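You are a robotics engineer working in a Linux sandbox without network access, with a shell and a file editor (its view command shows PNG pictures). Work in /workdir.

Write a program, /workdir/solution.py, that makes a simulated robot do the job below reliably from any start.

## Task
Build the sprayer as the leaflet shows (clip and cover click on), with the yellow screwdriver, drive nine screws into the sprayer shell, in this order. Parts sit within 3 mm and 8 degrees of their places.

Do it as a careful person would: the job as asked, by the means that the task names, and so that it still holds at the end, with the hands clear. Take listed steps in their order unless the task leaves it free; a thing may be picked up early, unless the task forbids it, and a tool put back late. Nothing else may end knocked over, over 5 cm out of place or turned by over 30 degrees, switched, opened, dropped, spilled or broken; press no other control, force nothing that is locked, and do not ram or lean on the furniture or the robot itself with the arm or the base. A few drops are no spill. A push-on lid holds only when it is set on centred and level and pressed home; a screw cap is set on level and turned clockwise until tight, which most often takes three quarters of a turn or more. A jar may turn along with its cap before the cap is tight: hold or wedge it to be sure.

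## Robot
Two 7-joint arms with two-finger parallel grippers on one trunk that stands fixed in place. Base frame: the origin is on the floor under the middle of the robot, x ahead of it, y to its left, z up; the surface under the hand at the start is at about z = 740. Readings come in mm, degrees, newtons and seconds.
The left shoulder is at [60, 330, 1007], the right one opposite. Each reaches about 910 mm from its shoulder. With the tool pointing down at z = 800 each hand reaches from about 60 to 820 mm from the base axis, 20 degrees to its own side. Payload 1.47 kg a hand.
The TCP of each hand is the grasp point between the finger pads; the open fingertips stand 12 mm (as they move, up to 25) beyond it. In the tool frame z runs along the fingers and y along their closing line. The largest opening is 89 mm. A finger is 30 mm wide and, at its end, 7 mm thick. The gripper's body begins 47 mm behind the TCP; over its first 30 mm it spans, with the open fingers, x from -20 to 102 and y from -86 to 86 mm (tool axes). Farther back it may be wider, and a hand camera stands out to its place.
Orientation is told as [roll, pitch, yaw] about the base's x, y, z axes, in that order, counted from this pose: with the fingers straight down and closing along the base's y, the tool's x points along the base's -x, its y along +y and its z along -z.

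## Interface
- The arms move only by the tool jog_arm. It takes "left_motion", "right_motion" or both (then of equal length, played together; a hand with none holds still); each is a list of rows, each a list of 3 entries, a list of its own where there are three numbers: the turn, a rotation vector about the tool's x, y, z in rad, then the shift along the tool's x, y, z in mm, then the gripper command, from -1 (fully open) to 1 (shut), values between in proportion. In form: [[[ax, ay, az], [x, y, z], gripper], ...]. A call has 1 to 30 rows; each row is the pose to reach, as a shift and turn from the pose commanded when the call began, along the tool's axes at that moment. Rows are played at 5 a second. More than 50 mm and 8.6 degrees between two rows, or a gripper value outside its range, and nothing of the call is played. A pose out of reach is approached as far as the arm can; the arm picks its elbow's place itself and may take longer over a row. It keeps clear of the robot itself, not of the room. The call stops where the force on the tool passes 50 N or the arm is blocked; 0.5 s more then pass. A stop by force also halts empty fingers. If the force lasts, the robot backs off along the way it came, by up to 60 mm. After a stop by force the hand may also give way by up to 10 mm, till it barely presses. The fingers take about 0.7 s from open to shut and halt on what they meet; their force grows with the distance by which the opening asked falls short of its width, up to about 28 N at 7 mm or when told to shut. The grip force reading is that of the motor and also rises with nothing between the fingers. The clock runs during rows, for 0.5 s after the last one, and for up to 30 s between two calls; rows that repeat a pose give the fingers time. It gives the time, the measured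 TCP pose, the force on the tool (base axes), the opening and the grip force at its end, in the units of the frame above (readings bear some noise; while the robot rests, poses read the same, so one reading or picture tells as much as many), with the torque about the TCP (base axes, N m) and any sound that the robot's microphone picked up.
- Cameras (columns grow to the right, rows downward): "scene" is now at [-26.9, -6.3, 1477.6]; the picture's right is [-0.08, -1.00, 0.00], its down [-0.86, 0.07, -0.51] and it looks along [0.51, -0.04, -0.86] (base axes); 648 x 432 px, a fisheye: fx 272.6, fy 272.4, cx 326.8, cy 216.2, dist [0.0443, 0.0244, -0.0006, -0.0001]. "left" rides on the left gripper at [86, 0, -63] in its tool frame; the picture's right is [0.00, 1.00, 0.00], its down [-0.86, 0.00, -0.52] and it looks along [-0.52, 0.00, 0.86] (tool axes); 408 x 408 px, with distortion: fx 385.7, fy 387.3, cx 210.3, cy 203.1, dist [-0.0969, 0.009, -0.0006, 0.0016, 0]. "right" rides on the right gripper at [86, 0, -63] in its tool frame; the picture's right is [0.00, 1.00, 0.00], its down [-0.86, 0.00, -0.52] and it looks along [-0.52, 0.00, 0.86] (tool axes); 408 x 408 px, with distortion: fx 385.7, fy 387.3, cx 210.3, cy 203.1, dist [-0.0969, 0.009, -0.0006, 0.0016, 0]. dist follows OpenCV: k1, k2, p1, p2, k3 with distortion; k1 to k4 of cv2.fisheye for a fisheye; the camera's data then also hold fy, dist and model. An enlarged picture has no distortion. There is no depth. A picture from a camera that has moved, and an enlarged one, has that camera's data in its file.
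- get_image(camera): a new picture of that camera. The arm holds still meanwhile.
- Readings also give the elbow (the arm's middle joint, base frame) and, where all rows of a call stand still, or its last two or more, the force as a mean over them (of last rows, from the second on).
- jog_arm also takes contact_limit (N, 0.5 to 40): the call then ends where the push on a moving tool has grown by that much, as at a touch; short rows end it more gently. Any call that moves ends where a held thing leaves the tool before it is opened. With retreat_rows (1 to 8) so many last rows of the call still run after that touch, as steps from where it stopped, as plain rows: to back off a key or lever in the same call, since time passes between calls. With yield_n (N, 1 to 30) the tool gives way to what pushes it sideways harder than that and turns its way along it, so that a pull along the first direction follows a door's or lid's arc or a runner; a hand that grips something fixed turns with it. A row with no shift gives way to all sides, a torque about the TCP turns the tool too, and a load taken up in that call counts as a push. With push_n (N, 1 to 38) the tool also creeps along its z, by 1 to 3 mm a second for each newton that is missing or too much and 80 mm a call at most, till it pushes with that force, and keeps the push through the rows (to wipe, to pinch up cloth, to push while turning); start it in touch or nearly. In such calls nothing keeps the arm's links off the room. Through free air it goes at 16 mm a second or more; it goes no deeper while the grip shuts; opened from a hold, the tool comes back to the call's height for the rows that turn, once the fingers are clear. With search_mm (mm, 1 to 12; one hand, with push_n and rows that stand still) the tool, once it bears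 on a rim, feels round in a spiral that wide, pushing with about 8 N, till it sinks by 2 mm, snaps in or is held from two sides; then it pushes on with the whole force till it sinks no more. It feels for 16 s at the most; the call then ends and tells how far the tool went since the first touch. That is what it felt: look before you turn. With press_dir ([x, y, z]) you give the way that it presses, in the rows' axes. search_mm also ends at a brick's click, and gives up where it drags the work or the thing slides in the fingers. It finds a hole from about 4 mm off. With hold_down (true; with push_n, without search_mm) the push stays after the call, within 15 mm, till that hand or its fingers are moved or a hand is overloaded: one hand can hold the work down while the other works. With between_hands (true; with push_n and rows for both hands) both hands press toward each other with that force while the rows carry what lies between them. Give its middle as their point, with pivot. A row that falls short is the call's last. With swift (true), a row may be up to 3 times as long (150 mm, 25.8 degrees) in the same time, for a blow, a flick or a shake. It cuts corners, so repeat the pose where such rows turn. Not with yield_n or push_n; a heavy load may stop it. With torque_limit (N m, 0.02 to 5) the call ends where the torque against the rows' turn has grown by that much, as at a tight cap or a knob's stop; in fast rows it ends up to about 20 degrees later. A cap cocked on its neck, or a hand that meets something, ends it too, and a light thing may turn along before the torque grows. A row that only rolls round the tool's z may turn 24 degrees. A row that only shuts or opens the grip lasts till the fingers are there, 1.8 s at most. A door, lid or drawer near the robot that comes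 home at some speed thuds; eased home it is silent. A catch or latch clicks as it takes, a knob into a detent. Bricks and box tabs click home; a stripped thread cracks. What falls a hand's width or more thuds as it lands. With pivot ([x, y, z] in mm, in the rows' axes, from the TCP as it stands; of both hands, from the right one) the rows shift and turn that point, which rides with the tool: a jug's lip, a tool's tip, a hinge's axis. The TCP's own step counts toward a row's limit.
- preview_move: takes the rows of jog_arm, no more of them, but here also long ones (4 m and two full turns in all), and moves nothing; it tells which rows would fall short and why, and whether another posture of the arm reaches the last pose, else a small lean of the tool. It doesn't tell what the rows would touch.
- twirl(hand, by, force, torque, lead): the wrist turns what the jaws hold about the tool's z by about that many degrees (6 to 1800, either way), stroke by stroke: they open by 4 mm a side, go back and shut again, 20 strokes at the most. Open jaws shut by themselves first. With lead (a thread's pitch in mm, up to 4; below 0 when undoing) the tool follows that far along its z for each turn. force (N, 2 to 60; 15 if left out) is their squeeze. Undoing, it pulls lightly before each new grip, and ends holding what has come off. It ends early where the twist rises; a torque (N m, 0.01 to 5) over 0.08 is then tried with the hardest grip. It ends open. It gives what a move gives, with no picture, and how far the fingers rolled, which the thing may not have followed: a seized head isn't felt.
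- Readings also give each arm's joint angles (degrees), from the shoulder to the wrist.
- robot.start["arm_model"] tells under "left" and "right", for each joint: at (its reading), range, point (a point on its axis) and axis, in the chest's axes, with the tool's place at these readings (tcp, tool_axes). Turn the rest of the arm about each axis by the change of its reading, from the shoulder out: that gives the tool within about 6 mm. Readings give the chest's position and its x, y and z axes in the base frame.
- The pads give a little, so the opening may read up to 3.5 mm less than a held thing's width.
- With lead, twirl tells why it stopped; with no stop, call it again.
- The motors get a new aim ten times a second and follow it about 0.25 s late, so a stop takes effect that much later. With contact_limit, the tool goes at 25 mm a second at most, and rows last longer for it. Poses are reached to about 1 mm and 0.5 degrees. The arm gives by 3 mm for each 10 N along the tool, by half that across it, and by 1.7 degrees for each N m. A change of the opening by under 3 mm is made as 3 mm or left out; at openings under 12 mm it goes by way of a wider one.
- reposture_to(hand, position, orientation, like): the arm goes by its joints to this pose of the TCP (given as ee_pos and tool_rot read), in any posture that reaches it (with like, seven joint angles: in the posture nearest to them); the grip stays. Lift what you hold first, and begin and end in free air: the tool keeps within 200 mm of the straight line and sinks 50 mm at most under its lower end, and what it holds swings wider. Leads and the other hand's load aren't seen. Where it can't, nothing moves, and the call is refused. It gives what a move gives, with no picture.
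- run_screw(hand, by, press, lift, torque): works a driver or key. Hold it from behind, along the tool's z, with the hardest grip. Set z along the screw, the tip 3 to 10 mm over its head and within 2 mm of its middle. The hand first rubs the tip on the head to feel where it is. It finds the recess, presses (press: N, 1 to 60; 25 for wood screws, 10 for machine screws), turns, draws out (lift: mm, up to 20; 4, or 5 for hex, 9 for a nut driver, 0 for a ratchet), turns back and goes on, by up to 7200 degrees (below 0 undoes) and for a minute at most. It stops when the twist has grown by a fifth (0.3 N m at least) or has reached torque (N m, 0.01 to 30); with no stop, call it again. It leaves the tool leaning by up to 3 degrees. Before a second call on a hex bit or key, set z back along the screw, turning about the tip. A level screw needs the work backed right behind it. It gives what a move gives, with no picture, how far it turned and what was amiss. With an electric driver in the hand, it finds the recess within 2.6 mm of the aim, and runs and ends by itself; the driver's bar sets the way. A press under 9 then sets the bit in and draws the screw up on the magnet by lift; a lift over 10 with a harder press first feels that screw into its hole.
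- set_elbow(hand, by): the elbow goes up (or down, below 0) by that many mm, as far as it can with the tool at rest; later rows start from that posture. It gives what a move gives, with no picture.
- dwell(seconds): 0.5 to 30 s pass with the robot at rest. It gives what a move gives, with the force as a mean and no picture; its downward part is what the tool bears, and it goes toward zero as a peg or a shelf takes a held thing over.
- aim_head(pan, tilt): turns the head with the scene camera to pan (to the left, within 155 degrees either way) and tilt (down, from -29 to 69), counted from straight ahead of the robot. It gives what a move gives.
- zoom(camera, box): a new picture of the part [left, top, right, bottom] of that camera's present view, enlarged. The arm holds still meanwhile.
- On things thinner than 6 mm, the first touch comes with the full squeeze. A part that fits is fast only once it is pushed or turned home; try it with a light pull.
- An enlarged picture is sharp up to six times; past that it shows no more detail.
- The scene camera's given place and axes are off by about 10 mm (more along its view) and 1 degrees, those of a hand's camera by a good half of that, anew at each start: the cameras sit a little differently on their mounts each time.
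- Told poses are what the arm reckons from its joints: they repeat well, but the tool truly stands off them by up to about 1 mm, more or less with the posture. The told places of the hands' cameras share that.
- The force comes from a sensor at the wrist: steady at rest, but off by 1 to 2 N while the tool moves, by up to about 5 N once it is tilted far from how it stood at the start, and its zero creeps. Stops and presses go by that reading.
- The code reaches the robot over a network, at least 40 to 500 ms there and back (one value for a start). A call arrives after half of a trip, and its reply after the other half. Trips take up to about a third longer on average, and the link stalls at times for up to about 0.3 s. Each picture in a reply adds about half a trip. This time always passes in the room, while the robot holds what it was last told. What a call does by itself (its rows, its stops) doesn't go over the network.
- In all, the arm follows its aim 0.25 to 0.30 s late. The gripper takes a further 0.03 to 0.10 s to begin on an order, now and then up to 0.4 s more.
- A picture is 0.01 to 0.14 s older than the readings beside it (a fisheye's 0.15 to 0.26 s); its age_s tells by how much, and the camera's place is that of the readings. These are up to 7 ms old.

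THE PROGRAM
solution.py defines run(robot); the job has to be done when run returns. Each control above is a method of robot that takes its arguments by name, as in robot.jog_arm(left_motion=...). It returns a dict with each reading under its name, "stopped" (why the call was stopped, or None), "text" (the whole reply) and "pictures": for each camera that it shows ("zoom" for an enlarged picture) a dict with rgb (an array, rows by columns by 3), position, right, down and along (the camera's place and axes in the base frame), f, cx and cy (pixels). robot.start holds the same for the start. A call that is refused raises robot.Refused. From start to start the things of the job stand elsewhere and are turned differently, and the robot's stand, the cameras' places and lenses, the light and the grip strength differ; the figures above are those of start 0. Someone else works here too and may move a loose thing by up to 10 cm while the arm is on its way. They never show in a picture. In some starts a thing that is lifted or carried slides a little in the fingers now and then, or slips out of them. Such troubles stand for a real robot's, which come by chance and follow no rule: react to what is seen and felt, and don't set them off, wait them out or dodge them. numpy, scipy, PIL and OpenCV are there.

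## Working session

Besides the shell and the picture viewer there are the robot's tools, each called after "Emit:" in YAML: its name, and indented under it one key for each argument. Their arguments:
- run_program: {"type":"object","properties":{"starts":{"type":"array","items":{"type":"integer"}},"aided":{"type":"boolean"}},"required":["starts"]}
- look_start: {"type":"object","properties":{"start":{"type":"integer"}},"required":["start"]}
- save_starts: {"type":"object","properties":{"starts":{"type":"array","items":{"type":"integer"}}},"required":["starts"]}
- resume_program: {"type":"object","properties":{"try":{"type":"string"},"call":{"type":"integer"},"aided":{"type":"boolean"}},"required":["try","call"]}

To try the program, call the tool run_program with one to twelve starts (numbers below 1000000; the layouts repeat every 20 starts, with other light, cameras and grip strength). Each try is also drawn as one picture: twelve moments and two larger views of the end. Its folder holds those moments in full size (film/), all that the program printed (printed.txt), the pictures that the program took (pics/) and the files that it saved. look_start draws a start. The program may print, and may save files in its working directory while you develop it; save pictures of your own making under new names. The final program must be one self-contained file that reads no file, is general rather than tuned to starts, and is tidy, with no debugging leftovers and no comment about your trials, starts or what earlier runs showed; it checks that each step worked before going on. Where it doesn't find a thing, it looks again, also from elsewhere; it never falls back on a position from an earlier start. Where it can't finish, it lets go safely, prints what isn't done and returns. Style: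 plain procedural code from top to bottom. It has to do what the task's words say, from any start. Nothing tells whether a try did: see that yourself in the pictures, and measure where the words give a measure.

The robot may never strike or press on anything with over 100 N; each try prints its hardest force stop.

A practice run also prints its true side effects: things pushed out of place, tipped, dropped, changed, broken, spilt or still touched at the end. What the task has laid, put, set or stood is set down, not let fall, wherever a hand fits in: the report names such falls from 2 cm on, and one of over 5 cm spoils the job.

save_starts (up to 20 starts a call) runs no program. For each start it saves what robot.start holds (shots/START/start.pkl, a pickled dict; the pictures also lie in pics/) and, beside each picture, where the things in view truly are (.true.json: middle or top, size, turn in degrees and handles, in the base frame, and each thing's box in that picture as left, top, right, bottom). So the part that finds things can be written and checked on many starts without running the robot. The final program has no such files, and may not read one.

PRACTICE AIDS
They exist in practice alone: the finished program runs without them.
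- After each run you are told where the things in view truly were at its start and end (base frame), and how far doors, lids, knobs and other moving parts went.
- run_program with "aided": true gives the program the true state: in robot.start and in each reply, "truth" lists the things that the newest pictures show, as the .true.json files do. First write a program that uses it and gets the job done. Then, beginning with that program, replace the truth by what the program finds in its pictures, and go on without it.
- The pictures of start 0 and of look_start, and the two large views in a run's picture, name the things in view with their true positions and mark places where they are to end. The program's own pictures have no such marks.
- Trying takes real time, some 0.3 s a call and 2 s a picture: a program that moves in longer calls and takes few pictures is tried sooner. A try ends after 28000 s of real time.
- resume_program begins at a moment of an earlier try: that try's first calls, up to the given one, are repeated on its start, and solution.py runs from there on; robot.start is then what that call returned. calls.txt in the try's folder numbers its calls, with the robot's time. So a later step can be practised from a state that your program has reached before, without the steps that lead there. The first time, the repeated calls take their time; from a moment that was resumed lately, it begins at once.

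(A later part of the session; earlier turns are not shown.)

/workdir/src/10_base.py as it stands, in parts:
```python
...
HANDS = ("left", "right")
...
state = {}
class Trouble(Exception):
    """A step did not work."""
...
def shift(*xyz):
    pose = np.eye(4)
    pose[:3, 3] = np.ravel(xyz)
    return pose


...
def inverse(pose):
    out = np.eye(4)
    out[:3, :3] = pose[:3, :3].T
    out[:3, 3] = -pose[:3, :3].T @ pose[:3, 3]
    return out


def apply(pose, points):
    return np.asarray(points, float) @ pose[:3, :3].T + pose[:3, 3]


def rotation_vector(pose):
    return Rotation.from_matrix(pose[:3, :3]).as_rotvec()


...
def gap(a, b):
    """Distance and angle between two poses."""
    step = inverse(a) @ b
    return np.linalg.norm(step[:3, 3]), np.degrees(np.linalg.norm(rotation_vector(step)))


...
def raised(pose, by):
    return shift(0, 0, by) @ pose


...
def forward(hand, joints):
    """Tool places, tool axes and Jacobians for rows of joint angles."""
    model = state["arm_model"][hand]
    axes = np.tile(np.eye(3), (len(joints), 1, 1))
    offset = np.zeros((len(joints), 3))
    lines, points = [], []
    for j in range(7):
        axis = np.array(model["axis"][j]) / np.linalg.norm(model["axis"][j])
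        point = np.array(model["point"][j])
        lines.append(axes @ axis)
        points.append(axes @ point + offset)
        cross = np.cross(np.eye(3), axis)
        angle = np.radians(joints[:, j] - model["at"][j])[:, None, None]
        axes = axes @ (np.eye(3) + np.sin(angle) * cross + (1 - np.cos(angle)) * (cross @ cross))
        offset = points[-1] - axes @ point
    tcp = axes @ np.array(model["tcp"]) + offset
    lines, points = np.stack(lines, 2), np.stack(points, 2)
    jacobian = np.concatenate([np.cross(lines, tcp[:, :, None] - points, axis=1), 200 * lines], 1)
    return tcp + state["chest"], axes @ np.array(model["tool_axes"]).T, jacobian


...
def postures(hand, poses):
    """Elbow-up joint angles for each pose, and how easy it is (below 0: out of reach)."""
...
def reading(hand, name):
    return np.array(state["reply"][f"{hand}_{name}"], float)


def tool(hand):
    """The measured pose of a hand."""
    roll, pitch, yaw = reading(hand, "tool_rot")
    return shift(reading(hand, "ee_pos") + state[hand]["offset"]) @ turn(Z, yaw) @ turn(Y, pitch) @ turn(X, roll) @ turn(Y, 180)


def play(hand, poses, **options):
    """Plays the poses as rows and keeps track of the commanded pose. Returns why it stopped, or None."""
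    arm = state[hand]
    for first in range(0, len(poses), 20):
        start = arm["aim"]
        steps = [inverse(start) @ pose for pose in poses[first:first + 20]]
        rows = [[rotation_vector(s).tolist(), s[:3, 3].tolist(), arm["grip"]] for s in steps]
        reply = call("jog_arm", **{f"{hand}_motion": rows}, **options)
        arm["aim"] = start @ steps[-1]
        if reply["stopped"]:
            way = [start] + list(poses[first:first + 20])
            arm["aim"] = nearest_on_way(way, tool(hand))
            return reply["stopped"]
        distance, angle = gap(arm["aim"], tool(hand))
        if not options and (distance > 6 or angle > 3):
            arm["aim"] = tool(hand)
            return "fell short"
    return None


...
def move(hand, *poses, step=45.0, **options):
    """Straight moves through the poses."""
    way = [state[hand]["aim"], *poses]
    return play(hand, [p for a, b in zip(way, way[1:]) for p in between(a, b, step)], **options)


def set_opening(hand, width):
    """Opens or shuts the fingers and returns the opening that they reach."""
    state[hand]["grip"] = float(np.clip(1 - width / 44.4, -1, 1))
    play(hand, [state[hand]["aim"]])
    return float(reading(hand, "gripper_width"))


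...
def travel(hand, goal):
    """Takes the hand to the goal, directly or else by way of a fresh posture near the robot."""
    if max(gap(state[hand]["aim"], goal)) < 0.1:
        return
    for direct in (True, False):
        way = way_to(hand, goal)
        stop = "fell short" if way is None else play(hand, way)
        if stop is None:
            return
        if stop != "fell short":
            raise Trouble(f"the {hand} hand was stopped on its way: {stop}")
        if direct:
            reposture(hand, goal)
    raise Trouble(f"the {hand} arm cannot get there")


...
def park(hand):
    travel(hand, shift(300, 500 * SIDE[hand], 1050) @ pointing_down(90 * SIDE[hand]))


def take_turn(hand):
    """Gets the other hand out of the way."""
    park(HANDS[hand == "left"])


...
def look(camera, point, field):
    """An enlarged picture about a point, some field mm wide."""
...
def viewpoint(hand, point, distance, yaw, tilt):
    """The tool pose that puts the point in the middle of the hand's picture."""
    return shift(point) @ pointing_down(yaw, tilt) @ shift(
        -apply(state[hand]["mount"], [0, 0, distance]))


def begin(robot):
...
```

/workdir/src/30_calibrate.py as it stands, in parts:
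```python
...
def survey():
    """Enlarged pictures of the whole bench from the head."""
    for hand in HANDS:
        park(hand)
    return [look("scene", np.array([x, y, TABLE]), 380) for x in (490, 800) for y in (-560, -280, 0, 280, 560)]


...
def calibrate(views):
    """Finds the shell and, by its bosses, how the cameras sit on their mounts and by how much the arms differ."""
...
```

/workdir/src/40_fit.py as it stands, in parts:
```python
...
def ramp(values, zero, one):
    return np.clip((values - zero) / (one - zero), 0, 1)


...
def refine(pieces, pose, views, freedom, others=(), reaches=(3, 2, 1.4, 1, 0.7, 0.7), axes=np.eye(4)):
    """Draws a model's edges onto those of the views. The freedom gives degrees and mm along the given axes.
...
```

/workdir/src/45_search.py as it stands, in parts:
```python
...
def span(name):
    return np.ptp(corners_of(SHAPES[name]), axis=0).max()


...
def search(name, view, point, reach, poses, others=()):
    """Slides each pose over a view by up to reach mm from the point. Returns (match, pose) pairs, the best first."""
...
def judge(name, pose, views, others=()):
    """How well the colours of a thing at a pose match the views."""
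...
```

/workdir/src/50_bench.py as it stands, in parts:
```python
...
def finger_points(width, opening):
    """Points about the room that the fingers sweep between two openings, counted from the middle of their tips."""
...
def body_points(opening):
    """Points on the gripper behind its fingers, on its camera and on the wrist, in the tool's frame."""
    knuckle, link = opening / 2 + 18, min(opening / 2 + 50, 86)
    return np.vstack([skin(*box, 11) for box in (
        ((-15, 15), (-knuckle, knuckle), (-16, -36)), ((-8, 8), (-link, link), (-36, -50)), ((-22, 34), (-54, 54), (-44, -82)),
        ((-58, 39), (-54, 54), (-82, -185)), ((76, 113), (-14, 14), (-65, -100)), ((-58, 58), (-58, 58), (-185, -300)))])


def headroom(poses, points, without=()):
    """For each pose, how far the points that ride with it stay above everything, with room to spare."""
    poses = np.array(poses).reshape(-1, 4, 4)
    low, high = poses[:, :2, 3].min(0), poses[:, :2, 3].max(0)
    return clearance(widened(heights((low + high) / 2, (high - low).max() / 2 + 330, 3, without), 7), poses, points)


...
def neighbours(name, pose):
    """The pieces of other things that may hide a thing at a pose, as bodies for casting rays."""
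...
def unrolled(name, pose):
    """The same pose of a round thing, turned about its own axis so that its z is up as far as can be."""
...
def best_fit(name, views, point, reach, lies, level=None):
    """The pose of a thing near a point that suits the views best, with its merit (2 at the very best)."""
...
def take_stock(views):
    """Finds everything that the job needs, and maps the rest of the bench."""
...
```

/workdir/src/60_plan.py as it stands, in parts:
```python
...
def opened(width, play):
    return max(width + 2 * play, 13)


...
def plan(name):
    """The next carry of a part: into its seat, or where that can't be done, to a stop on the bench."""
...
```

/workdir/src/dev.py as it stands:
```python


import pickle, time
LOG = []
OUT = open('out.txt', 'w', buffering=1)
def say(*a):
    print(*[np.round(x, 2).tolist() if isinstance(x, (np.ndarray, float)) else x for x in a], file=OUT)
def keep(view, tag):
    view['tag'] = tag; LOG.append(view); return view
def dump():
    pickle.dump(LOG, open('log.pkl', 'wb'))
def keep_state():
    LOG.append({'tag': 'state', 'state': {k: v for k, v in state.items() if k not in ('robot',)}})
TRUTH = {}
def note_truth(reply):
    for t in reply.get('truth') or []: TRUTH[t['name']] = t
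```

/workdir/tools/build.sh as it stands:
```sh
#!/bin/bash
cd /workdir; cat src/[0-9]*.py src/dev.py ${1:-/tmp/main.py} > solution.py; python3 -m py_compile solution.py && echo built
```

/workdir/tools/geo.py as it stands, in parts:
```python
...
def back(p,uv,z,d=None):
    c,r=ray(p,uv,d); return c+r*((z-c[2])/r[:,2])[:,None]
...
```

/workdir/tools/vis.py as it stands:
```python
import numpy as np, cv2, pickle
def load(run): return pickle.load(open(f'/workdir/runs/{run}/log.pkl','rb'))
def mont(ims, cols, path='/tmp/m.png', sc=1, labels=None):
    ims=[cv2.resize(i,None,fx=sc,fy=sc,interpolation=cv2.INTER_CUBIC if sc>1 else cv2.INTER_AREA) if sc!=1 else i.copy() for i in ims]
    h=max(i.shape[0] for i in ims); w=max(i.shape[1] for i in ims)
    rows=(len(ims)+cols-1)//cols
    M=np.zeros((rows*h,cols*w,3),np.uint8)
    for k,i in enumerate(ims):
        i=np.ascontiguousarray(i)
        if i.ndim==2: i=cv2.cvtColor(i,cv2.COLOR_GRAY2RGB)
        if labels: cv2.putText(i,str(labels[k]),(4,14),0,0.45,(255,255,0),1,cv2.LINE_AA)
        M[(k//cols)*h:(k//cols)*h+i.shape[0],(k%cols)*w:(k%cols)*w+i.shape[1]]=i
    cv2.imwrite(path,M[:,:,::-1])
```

```bash
cd /workdir; cat > src/70_steps.py <<'E'


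# ---------------------------------------------------------------- looking closely

def close_view(hand, name, pose, margin=24):
    return keep(look(hand, pose[:3, 3], span(name) * 1.25 + margin), name)


def vantage_points(hand, name, point):
    """Two reachable places with a good angle between them from which the hand's camera sees a thing, with their cost."""
    distance = max(200, 1.45 * span(name))
    poses = np.array([viewpoint(hand, point, distance + extra, yaw, tilt)
                      for extra in (0, 90) for tilt in (31, 15, 0, -12) for yaw in range(0, 360, 20)])
    joints, ease = postures(hand, poses)
    room = headroom(poses, np.vstack([body_points(89), finger_points(20, 89)[::9] + [0, 0, 25]]))
    sights = poses @ state[hand]["mount"]
    far = np.linalg.norm(sights[:, :3, 3] - point, axis=1) / distance
    cost = np.where((ease > 0.05) & (room > 10), 3 * (far - 1) + (1 - ease) ** 2, np.inf)
    apart = np.degrees(np.arccos(np.clip(sights[:, :3, 2] @ sights[:, :3, 2].T, -1, 1)))
    roll = joints[:, 6]
    pairs = (cost + np.abs(roll - reading(hand, "joint angles")[6]) / 500)[:, None] + cost + np.abs(roll[:, None] - roll) / 500
    pairs += 5 * ramp(apart, 55, 0)
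    first, second = np.unravel_index(pairs.argmin(), pairs.shape)
    return pairs.min(), poses[[first, second]]


def views_of(name, point, hand=None, margin=24):
    """Pictures of a place from two sides, by the given hand if it can get there, else by the better one."""
    options = {h: vantage_points(h, name, point) for h in HANDS}
    hand = min(HANDS, key=lambda h: options[h][0] - 2 * (h == hand))
    if not np.isfinite(options[hand][0]):
        raise Trouble(f"no camera can get near the {name}")
    take_turn(hand)
    views = []
    for place in options[hand][1]:
        travel(hand, place)
        views.append(close_view(hand, name, shift(point), margin))
    return views


def settle(name, pose, views, freedom=(4, 4, 8, 4, 4, 2)):
    """Fits a thing that is near the given pose. Returns its merit and pose."""
    others = neighbours(name, pose)
    pose, share = refine(SHAPES[name], pose, views, np.array(freedom, float), others)
    return share + judge(name, pose, views, others), unrolled(name, pose)


def inspect(name, hand=None):
    """Finds out exactly how a thing lies, where it is believed to be or close by. Returns whether it is there."""
    believed = state["things"][name]
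    views = views_of(name, believed[:3, 3], hand)
    lie = believed @ shift(-apply(inverse(believed), [0, 0, 0]) * 0)
    lie[:3, 3] = 0
    slid = search(name, views[0], believed[:3, 3], 10, [believed], neighbours(name, believed))[0][1]
    best = max((settle(name, pose, views) for pose in (believed, slid)), key=lambda pair: pair[0])
    if name not in state["cradled"] and name not in ("driver", "cover"):
        best = max(best, best_fit(name, views, believed[:3, 3], 12, LIES[name]), key=lambda pair: pair[0])
    say("inspect", name, views[0]["camera"], best[0], best[1][:3, 3], ypr_(best[1]), "moved", np.array(gap(believed, best[1])))
    if best[0] > 1:
        state["things"][name] = best[1]
    return best[0] > 1


# ---------------------------------------------------------------- picking and placing

def push_down(hand, goal, limit):
    """Goes to the goal unless something pushes back. Returns whether it did."""
    stop = move(hand, goal, step=5, contact_limit=limit)
    say("   push", limit, stop, "short by", tool(hand)[:3, 3] - goal[:3, 3], "F", reading(hand, "wrist_force"), state["reply"].get("sound"))
    return stop is not None


def in_hand(hand, freedom):
    """Fits the load between the fingers and notes how it is held. Returns the merit of the fit."""
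    name, hold = state[hand]["load"]
    pose = tool(hand) @ inverse(hold)
    view = close_view(hand, name, pose)
    fitted, share = refine(SHAPES[name], pose, [view], np.array(freedom, float), axes=tool(hand))
    change = inverse(tool(hand)) @ fitted @ hold
    say("   in hand", name, share, judge(name, fitted, [view]), (fitted[:3, 3] - pose[:3, 3]) @ tool(hand)[:3, :3], np.degrees(rotation_vector(change)))
    view["fit"] = fitted
    return share


def pick(name, carry):
    hand, hold, pose = carry["hand"], carry["hold"], state["things"][name]
    take_turn(hand)
    set_opening(hand, opened(carry["width"], 3.5))
    travel(hand, raised(pose @ hold, 40))
    merit, seen = settle(name, pose, [close_view(hand, name, pose)], (0.5, 0.5, 8, 4, 4, 0.1))
    say("  hover", merit, seen[:3, 3] - pose[:3, 3], gap(seen, pose)[1])
    if merit < 0.8 or gap(seen, pose)[0] > 2.5:
        raise Trouble(f"the {name} has moved")
    move(hand, raised(pose @ hold, 18))
    if push_down(hand, pose @ hold, 6) and tool(hand)[2, 3] > (pose @ hold)[2, 3] + 1.2:
        raise Trouble(f"the fingers met something beside the {name}")
    width = set_opening(hand, 0)
    say("  width", width, carry["width"], reading(hand, "grip_force"), reading(hand, "wrist_force"))
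    if not carry["width"] - 4 < width < carry["width"] + 1.5:
        raise Trouble(f"the fingers missed the {name}")
    state[hand]["load"] = (name, hold)
    del state["things"][name]
    state["cradled"].discard(name)
    in_hand(hand, (1, 5, 1, 2, 0.5, 0.1))
    if move(hand, raised(state[hand]["aim"], 25), step=10):
        raise Trouble(f"the {name} did not come away")


def place(name, carry):
    hand, goal = carry["hand"], carry["goal"]
    hold = state[hand]["load"][1]
    travel(hand, raised(goal @ hold, 40))
    in_hand(hand, (1, 5, 1, 2, 0.5, 2))
    move(hand, raised(goal @ hold, 24))
    push_down(hand, raised(goal @ hold, carry["drop"] - 3), 8)
    state[hand]["load"] = None
    state["things"][name] = goal
    set_opening(hand, opened(carry["width"], 2.5))
    move(hand, raised(state[hand]["aim"], 40), step=15)


def press(hand, point, force):
    """Presses on a point from above with shut fingers."""


def fit_part(name):
    for _ in range(6):
        try:
            if not inspect(name):
                raise Trouble(f"the {name} is not there")
            carry = plan(name)
            if carry is None:
                raise Trouble(f"the {name} cannot be grasped")
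            start = state["things"][name] @ carry["hold"]
            say(" plan", name, carry["hand"], carry["final"], carry["cost"], carry["width"], carry["drop"], "hold", carry["hold"][:3, 3], carry["hold"][:3, 2],
                "tool z", start[:3, 2], "goal", carry["goal"][:3, 3])
            pick(name, carry)
            place(name, carry)
            if carry["final"]:
                views = views_of(name, carry["goal"][:3, 3], carry["hand"])
                merit, pose = settle(name, carry["goal"], views, (5, 5, 5, 3, 3, 3))
                say(" seated", name, merit, apply(inverse(state["things"]["shell"]), pose[:3, 3]), SEATS[name], ypr_(inverse(carry["goal"]) @ pose))
                return
        except Trouble as trouble:
            say("TROUBLE", trouble)
            for hand in HANDS:
                move(hand, raised(state[hand]["aim"], 30))
            return
E
cat >> src/dev.py <<'E'
def ypr_(p): return Rotation.from_matrix(p[:3,:3]).as_euler('ZYX',degrees=True)
E
cat > /tmp/main.py <<'E'
def run(robot):
    try:
        begin(robot)
        views = survey()
        calibrate(views)
        take_stock(views)
        for n, p in state["things"].items(): say(n, p[:3, 3], ypr_(p))
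        for name in SEATS:
            if name not in ("cover", "clip"):
                say("=====", name, state["reply"]["t"])
                fit_part(name)
        for h in HANDS: park(h)
    finally:
        keep_state(); dump()
E
tools/build.sh
```

```text
built
```

Emit:
run_program:
  starts: [0]

```text
start 0: the program ran to its end; ended at 429 s after 306 calls; force stops 0; side effects: none; picture: runs/012_start0/film.png
truly, at the start (base frame, mm): pump motor middle [628.0, 226.0, 760.0], turned -107.0 degrees; pump head middle [517.0, 357.0, 753.0], turned 29.0 degrees; green circuit board middle [612.0, 91.0, 763.0], turned -96.0 degrees; line filter middle [562.0, 233.0, 758.0], turned -107.0 degrees; brass jet middle [554.0, 162.0, 755.0], turned 85.0 degrees; blue lamp board middle [547.0, 94.0, 761.0], turned -96.0 degrees; red contact middle [509.0, 192.0, 762.0], turned -96.0 degrees; black contact middle [459.0, 197.0, 762.0], turned -96.0 degrees; sprayer cell middle [489.0, 250.0, 757.0], turned -96.0 degrees; teal micro switch middle [400.0, -25.0, 750.0], turned 58.0 degrees; orange motor clip middle [373.0, 224.0, 746.0], turned 131.0 degrees; sprayer cover middle [447.0, -427.0, 753.0], turned -128.0 degrees; yellow screwdriver middle [699.0, -346.0, 757.0], turned -75.0 degrees; sprayer shell middle [553.0, -100.0, 771.0], turned -90.0 degrees; grey parts board middle [544.0, 166.0, 749.0], turned -96.0 degrees; leaflet middle [819.0, 9.0, 873.0], turned -79.0 degrees
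truly, at the end (base frame, mm): pump motor middle [613.0, -23.0, 778.0], turned -60.0 degrees; pump head middle [613.0, -59.0, 778.0], turned -90.0 degrees; green circuit board middle [612.0, 91.0, 763.0], turned -96.0 degrees; line filter middle [613.0, -139.0, 778.0], turned 0.0 degrees; brass jet middle [612.0, -183.0, 778.0], turned 29.0 degrees; blue lamp board middle [613.0, -190.0, 781.0], turned -90.0 degrees; red contact middle [559.0, -24.0, 777.0], turned -90.0 degrees; black contact middle [487.0, -24.0, 777.0], turned -90.0 degrees; sprayer cell middle [523.0, -25.0, 780.0], turned -90.0 degrees; teal micro switch middle [574.0, -62.0, 780.0], turned -90.0 degrees; orange motor clip middle [373.0, 224.0, 746.0], turned 131.0 degrees; sprayer cover middle [447.0, -427.0, 753.0], turned -128.0 degrees; yellow screwdriver middle [699.0, -346.0, 757.0], turned -75.0 degrees; sprayer shell middle [553.0, -100.0, 771.0], turned -90.0 degrees
```

```bash
cd /workdir; cat runs/012_start0/out.txt; cat runs/012_start0/printed.txt | head
```

```text
reposture left [94.9, 56.9, -74.9, 69.0, 26.5, 74.8, 64.6] [-35.3, -36.55, -0.0, 135.52, 0.0, 81.05, -125.3]
found driver 1.63
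found holder 1.45
found cover 1.14
found cell 1.65
found clip 1.83
found switch 1.59
found head 1.69
shell [552.82, -99.78, 771.65] [-90.07, 0.0, 0.0]
nest [552.82, -99.78, 771.65] [-90.07, 0.0, 0.0]
driver [700.9, -346.94, 755.63] [15.53, -0.24, 0.0]
holder [653.35, -290.31, 774.24] [1.06, -0.33, -0.64]
cover [445.79, -425.28, 756.77] [-128.67, -0.45, 1.97]
cell [488.47, 250.16, 757.01] [-95.88, -0.01, -0.03]
black [459.36, 196.86, 762.03] [-95.88, -0.01, -0.03]
jet [555.41, 172.9, 754.98] [-95.88, -0.01, -0.03]
lamp [547.22, 93.32, 761.01] [-95.88, -0.01, -0.03]
motor [628.2, 225.73, 759.94] [-95.88, -0.01, -0.03]
green [614.28, 90.44, 762.97] [-95.88, -0.01, -0.03]
red [509.1, 191.74, 762.01] [-95.88, -0.01, -0.03]
filter [561.55, 232.59, 757.97] [-95.88, -0.01, -0.03]
board [543.64, 166.07, 745.99] [-95.88, -0.01, -0.03]
clip [373.16, 223.59, 745.84] [138.29, -87.28, 171.92]
switch [400.34, -24.69, 750.22] [57.65, -0.4, -0.44]
head [516.92, 356.68, 753.06] [30.85, -0.14, 1.52]
===== motor 76.3
reposture left [23.1, 45.9, -22.9, 68.3, 17.8, 79.2, 0.2] [8.69, 45.46, 0.55, 66.34, 1.52, 80.07, 8.69]
inspect motor left 1.58 [628.13, 226.2, 760.83] [-96.13, 0.42, 0.0] moved [1.02, 0.5]
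 plan motor left True 1.82 30.5 0.0 hold [0.0, -2.52, 28.84] [0.0, 0.09, -1.0] tool z [0.09, -0.0, -1.0] goal [612.91, -23.35, 778.65]
  hover 1.7 [0.09, -0.19, -0.0] 0.1
   push 6 None short by [-0.2, -0.65, 0.05] F [0.0, 0.0, -0.2] None
  width 31.3 30.5 28.4 [0.0, 0.0, 0.2]
   in hand motor 0.9 0.5476194 [0.9, 0.04, 0.01] [-0.16, 0.27, 0.1]
   in hand motor 0.91 0.8251826 [0.0, 0.03, 1.05] [-0.25, 0.47, 0.17]
   push 8 None short by [0.31, 0.07, 3.03] F [-0.7, 0.4, 4.0] None
 seated motor 1.92 [-76.38, 60.31, 6.82] (-76.5, 60, 7) [-0.02, -0.13, -0.0]
===== head 132.5
inspect head left 1.73 [516.77, 356.94, 753.61] [29.32, -0.19, -0.36] moved [0.63, 2.43]
 plan head left True 1.22 26 0.0 hold [-0.0, 0.0, 22.24] [0.0, 0.0, -1.0] tool z [0.01, -0.0, -1.0] goal [612.87, -58.75, 778.65]
  hover 1.8 [0.24, -0.55, -0.03] 0.35
   push 6 None short by [-0.34, 0.29, 0.17] F [0.0, 0.0, -0.2] None
  width 25.8 26 27.9 [0.1, 0.0, 0.0]
   in hand head 0.99 0.8952079 [-0.09, -0.16, 0.02] [-0.07, -0.04, 0.11]
   in hand head 1.0 0.85104376 [-0.16, 0.28, 0.46] [-0.05, -0.04, 0.23]
   push 8 None short by [0.72, -0.43, 2.83] F [-0.8, 0.8, 4.1] None
 seated head 1.92 [-40.8, 60.34, 7.22] (-41.1, 60, 7) [-0.11, -0.42, 0.41]
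===== filter 168.2
inspect filter left 1.83 [561.6, 233.44, 758.47] [-96.23, 0.14, 0.0] moved [0.99, 0.39]
 plan filter left True 2.94 30 0.0 hold [0.0, -1.91, 28.08] [0.0, 0.17, -0.98] tool z [0.17, -0.02, -0.98] goal [612.78, -138.75, 778.65]
  hover 1.94 [0.14, -0.32, -0.01] 0.14
   push 6 None short by [1.9, 0.24, 0.07] F [0.2, -0.1, -0.2] None
  width 29.9 30 28.0 [0.0, 0.0, -0.3]
   in hand filter 0.95 0.94441396 [2.81, 0.07, 0.02] [0.02, 1.72, 0.0]
   in hand filter 1.0 0.9433753 [1.8, -0.05, 1.25] [0.06, -0.18, -0.08]
   push 8 None short by [0.12, -0.63, 4.59] F [-3.5, 2.2, 5.3] None
 seated filter 1.87 [39.05, 60.02, 6.61] (38.9, 60, 7) [0.07, 0.26, 0.0]
===== green 198.8
inspect green left 0.99 [615.6, 91.3, 762.12] [-95.86, 0.31, 0.45] moved [1.79, 0.58]
TROUBLE the green is not there
===== jet 206.5
inspect jet left 1.82 [555.05, 173.47, 755.41] [-95.96, -0.33, 0.0] moved [0.79, 0.33]
 plan jet left True 4.31 14 0.13 hold [-2.92, 0.0, 25.1] [0.57, 0.0, -0.82] tool z [-0.06, -0.58, -0.82] goal [612.74, -172.75, 778.65]
  hover 1.92 [0.43, -0.46, -0.0] 0.37
   push 6 None short by [0.32, -0.6, 0.43] F [-0.4, -0.1, -0.1] None
  width 13.9 14 27.9 [-0.5, -0.2, 0.0]
   in hand jet 0.98 0.67309874 [-0.18, 0.14, 0.01] [-0.13, -0.31, 0.2]
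   in hand jet 0.94 0.5277166 [-0.86, 0.14, 0.57] [-0.04, -0.98, 0.06]
   push 8 None short by [0.75, -0.65, 2.64] F [0.0, -0.2, 2.2] None
 seated jet 1.87 [73.03, 59.51, 6.57] (72.9, 60, 7) [-0.4, 0.1, 0.0]
===== lamp 238.0
inspect lamp left 1.5 [547.57, 93.98, 761.54] [-96.05, -0.14, 0.12] moved [0.91, 0.26]
 plan lamp right True 1.18 1.6 0.0 hold [0.0, 0.0, 30.51] [0.0, -0.0, -1.0] tool z [0.0, -0.0, -1.0] goal [612.72, -190.25, 781.65]
reposture right [69.8, -88.2, -39.5, 127.8, -52.2, 126.2, -58.8] [41.12, 42.39, -0.07, 78.46, -0.16, 59.16, 47.21]
  hover 1.2 [-0.17, -0.12, -0.0] 0.46
   push 6 None short by [-0.0, 0.42, -0.78] F [0.3, -0.2, 0.1] None
  width 1.7 1.6 23.9 [0.4, -0.1, 0.1]
   in hand lamp 0.84 0.30393687 [-0.14, 0.13, 0.0] [-0.06, -0.97, 0.38]
   in hand lamp 0.92 0.39470267 [-0.28, 0.14, -0.05] [0.03, -0.83, 0.0]
   push 8 None short by [0.99, 0.53, 2.41] F [-0.4, -0.4, 4.2] None
 seated lamp 0.78 [90.5, 61.32, 9.25] (90.4, 60, 10) [-0.13, 1.34, 0.55]
===== black 278.5
inspect black left 1.88 [459.45, 197.32, 762.44] [-96.59, 0.07, 0.18] moved [0.62, 0.75]
 plan black right True 2.56 16 0.0 hold [0.0, 6.0, 29.3] [0.0, -0.0, -1.0] tool z [0.0, 0.0, -1.0] goal [487.11, -24.5, 780.65]
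reposture left [43.8, -64.7, -44.9, 126.2, -41.2, 105.3, -82.3] [-35.3, -36.55, -0.0, 135.52, 0.0, 81.05, -125.3]
  hover 1.9 [0.77, -0.49, -0.01] 1.47
   push 6 None short by [0.79, -0.32, 0.31] F [0.4, -0.2, 0.1] None
  width 16.0 16 28.2 [0.5, 0.1, 0.0]
   in hand black 0.93 0.63363564 [-0.45, 0.09, -0.0] [-0.19, -0.88, 0.02]
   in hand black 0.92 0.92562705 [-0.68, 0.38, -0.05] [-0.02, -0.28, 0.0]
   push 8 None short by [0.89, -0.11, 0.52] F [0.4, -0.1, 0.1] None
 seated black 1.86 [-75.03, -66.19, 5.51] (-75.2, -65.8, 9) [-0.46, -0.24, -0.42]
===== red 328.1
inspect red left 1.84 [509.24, 192.16, 762.67] [-95.92, 0.42, 0.03] moved [0.8, 0.44]
 plan red left True 2.4 16 0.0 hold [0.0, -6.0, 27.3] [0.0, -0.0, -1.0] tool z [0.0, 0.01, -1.0] goal [558.81, -24.59, 780.65]
  hover 1.86 [-0.08, 0.03, -0.01] 0.14
   push 6 None short by [-0.44, -0.36, -0.15] F [-0.2, 0.3, 0.1] None
  width 16.0 16 28.1 [-0.2, 0.3, 0.1]
   in hand red 0.91 0.52762955 [0.65, -0.21, 0.0] [-0.2, -0.81, 0.01]
   in hand red 0.96 0.7980864 [-0.91, 0.69, 0.59] [-0.24, -0.75, 0.09]
   push 8 None short by [-0.02, 0.1, 1.27] F [0.2, 0.0, 1.3] None
 seated red 1.77 [-75.59, 5.84, 5.32] (-75.2, 5.9, 9) [0.61, -0.23, 0.14]
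===== cell 362.2
inspect cell left 1.68 [488.43, 250.71, 757.09] [-95.86, 0.0, 0.34] moved [0.56, 0.37]
 plan cell left True 2.11 18 0.6 hold [0.0, 0.0, 22.37] [0.0, -0.0, -1.0] tool z [0.01, -0.0, -1.0] goal [522.91, -24.54, 780.65]
  hover 1.78 [0.02, -0.23, -0.01] 0.28
   push 6 None short by [-0.31, -0.1, 0.06] F [-0.3, 0.6, -0.1] None
  width 18.0 18 28.2 [-0.5, 0.5, -0.1]
   in hand cell 0.96 0.73576766 [0.29, -0.25, 0.01] [-0.01, -0.2, 0.32]
   in hand cell 0.92 0.74116886 [-0.24, -0.04, 0.27] [-0.02, -0.43, 0.42]
   push 8 None short by [0.38, 0.26, 2.5] F [-1.7, 1.0, 3.1] None
 seated cell 1.8 [-74.48, -29.06, 9.08] (-75.2, -30, 9) [-0.23, -0.0, 0.13]
===== switch 389.9
inspect switch left 1.84 [399.92, -24.45, 751.24] [58.2, 0.13, 0.62] moved [1.13, 1.31]
 plan switch left True 1.11 6.4 0.0 hold [-0.0, 0.0, 23.85] [0.0, 0.0, -1.0] tool z [-0.01, 0.0, -1.0] goal [574.27, -62.61, 780.65]
  hover 1.86 [-0.1, -0.05, -0.0] 0.13
   push 6 None short by [0.03, 0.16, 0.33] F [-0.4, 0.4, -0.4] None
  width 6.5 6.4 27.9 [-0.3, 0.4, -0.5]
   in hand switch 0.77 0.12045976 [0.37, 0.35, 0.0] [0.15, -0.38, 0.13]
   in hand switch 0.8 0.33259043 [0.66, -0.08, 1.13] [0.1, -0.32, -0.08]
   push 8 None short by [0.13, -0.08, 2.72] F [-1.2, 0.2, 4.4] None
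 seated switch 1.5 [-37.88, 21.66, 10.98] (-37.2, 21.4, 9) [-1.51, 1.68, -4.23]
```

View /workdir/runs/012_start0/film.png

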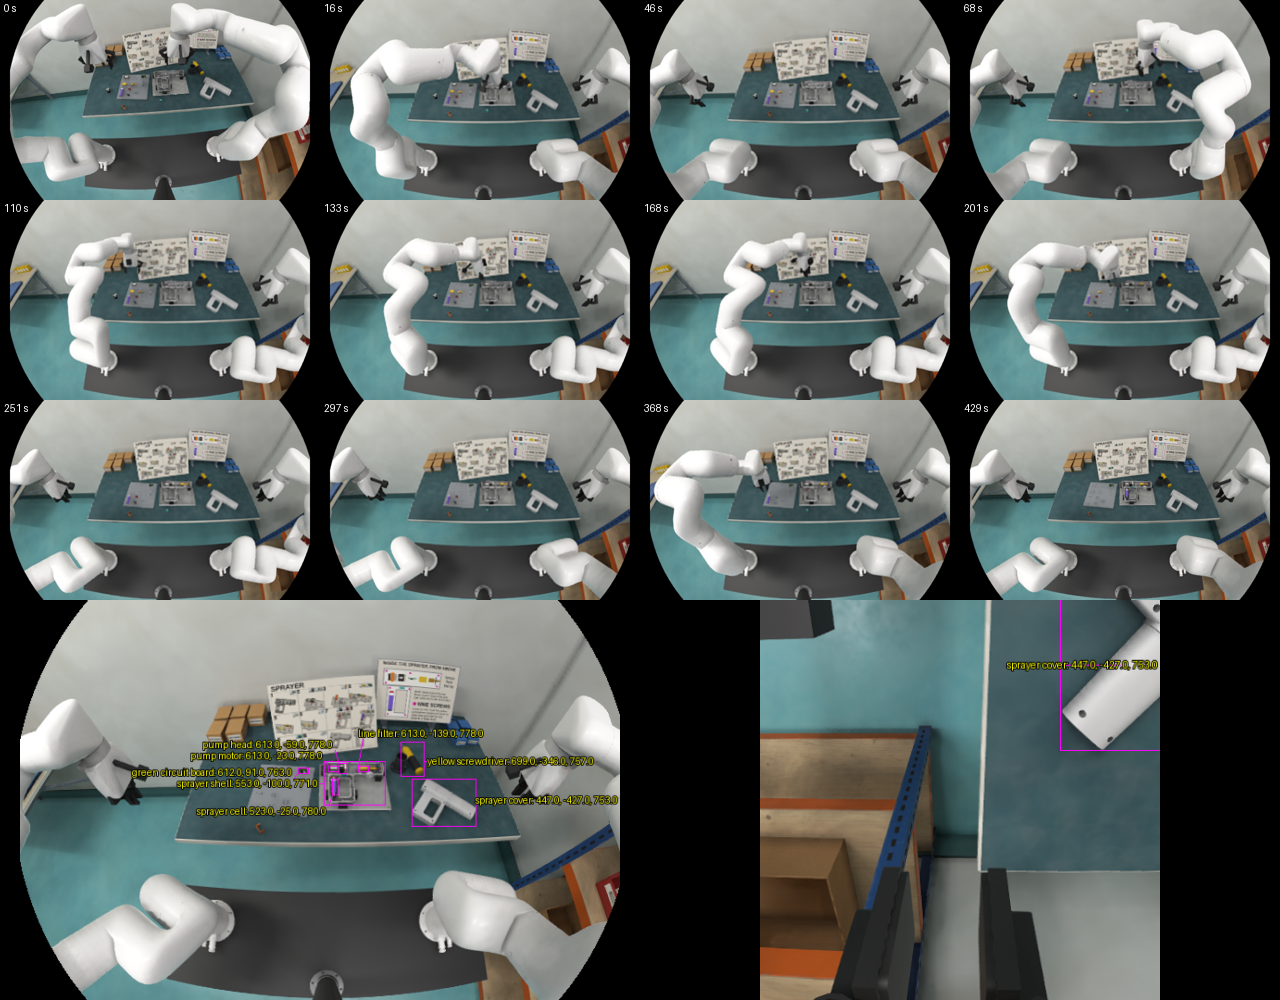

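```bash
cd /workdir; cat > /tmp/b.py <<'E'
exec(open('/workdir/tools/lib.py').read())
L=load('012_start0')
print([(i,v['tag']) for i,v in enumerate(L)])
idx=[i for i,v in enumerate(L) if v['tag'] in('green','lamp','switch','black','jet')]
mont([L[i]['rgb'] for i in idx],8,'/tmp/m.png',0.5,labels=idx)
E
python3 /tmp/b.py
```

```text
[(0, 'motor'), (1, 'motor'), (2, 'motor'), (3, 'motor'), (4, 'motor'), (5, 'motor'), (6, 'motor'), (7, 'head'), (8, 'head'), (9, 'head'), (10, 'head'), (11, 'head'), (12, 'head'), (13, 'head'), (14, 'filter'), (15, 'filter'), (16, 'filter'), (17, 'filter'), (18, 'filter'), (19, 'filter'), (20, 'filter'), (21, 'green'), (22, 'green'), (23, 'jet'), (24, 'jet'), (25, 'jet'), (26, 'jet'), (27, 'jet'), (28, 'jet'), (29, 'jet'), (30, 'lamp'), (31, 'lamp'), (32, 'lamp'), (33, 'lamp'), (34, 'lamp'), (35, 'lamp'), (36, 'lamp'), (37, 'black'), (38, 'black'), (39, 'black'), (40, 'black'), (41, 'black'), (42, 'black'), (43, 'black'), (44, 'red'), (45, 'red'), (46, 'red'), (47, 'red'), (48, 'red'), (49, 'red'), (50, 'red'), (51, 'cell'), (52, 'cell'), (53, 'cell'), (54, 'cell'), (55, 'cell'), (56, 'cell'), (57, 'cell'), (58, 'switch'), (59, 'switch'), (60, 'switch'), (61, 'switch'), (62, 'switch'), (63, 'switch'), (64, 'switch'), (65, 'state')]
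```

View /tmp/m.png

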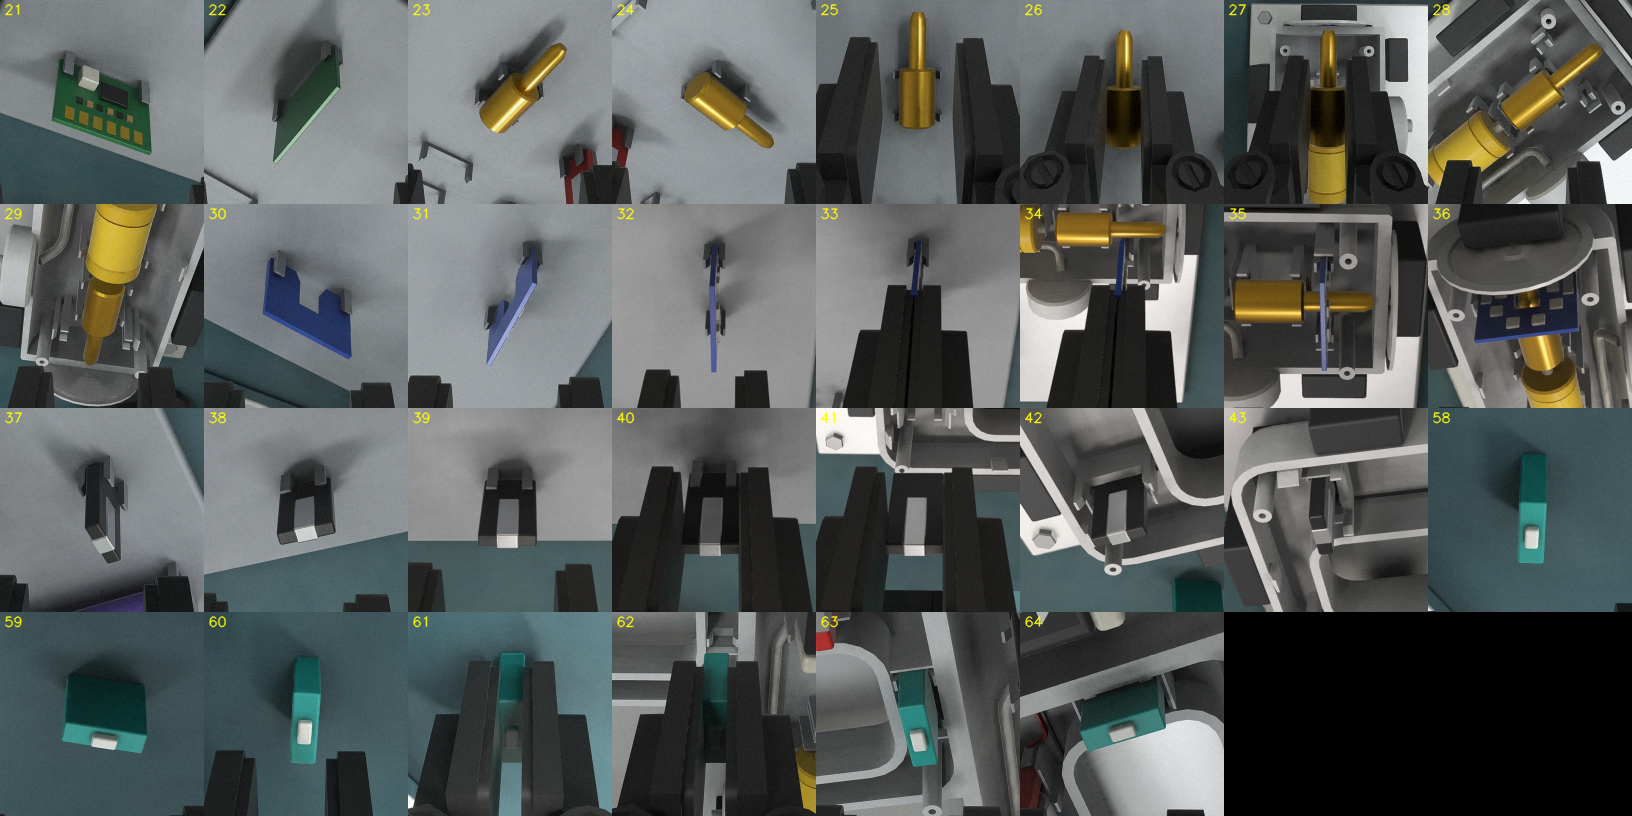

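```bash
cd /workdir; python3 - <<'E'
p='src/10_base.py'; s=open(p).read()
s=s.replace('''        if stop is None:
            return
        if stop != "fell short":''','''        if stop is None:
            return
        say("travel", way is None, state.get("short"), state["reply"]["text"][:300] if way is not None else "")
        if stop != "fell short":''')
s=s.replace('''            arm["aim"] = tool(hand)
            return "fell short"''','''            arm["aim"] = tool(hand)
            state["short"] = np.array([distance, angle, first, len(poses)])
            return "fell short"''')
open(p,'w').write(s)
E
cat > /tmp/main.py <<'E'
def run(robot):
    try:
        begin(robot)
        views = survey()
        for v in views: keep(v, 'survey')
        calibrate(views)
        take_stock(views)
        for n, p in state["things"].items(): say(n, p[:3, 3], ypr_(p))
        for name in ("head", "clip", "switch", "green", "lamp", "cover", "driver"):
            try:
                inspect(name)
            except (Trouble, KeyError) as t:
                say("TROUBLE", name, t)
        for h in HANDS: park(h)
    finally:
        keep_state(); dump()
E
tools/build.sh
```

```text
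built
```

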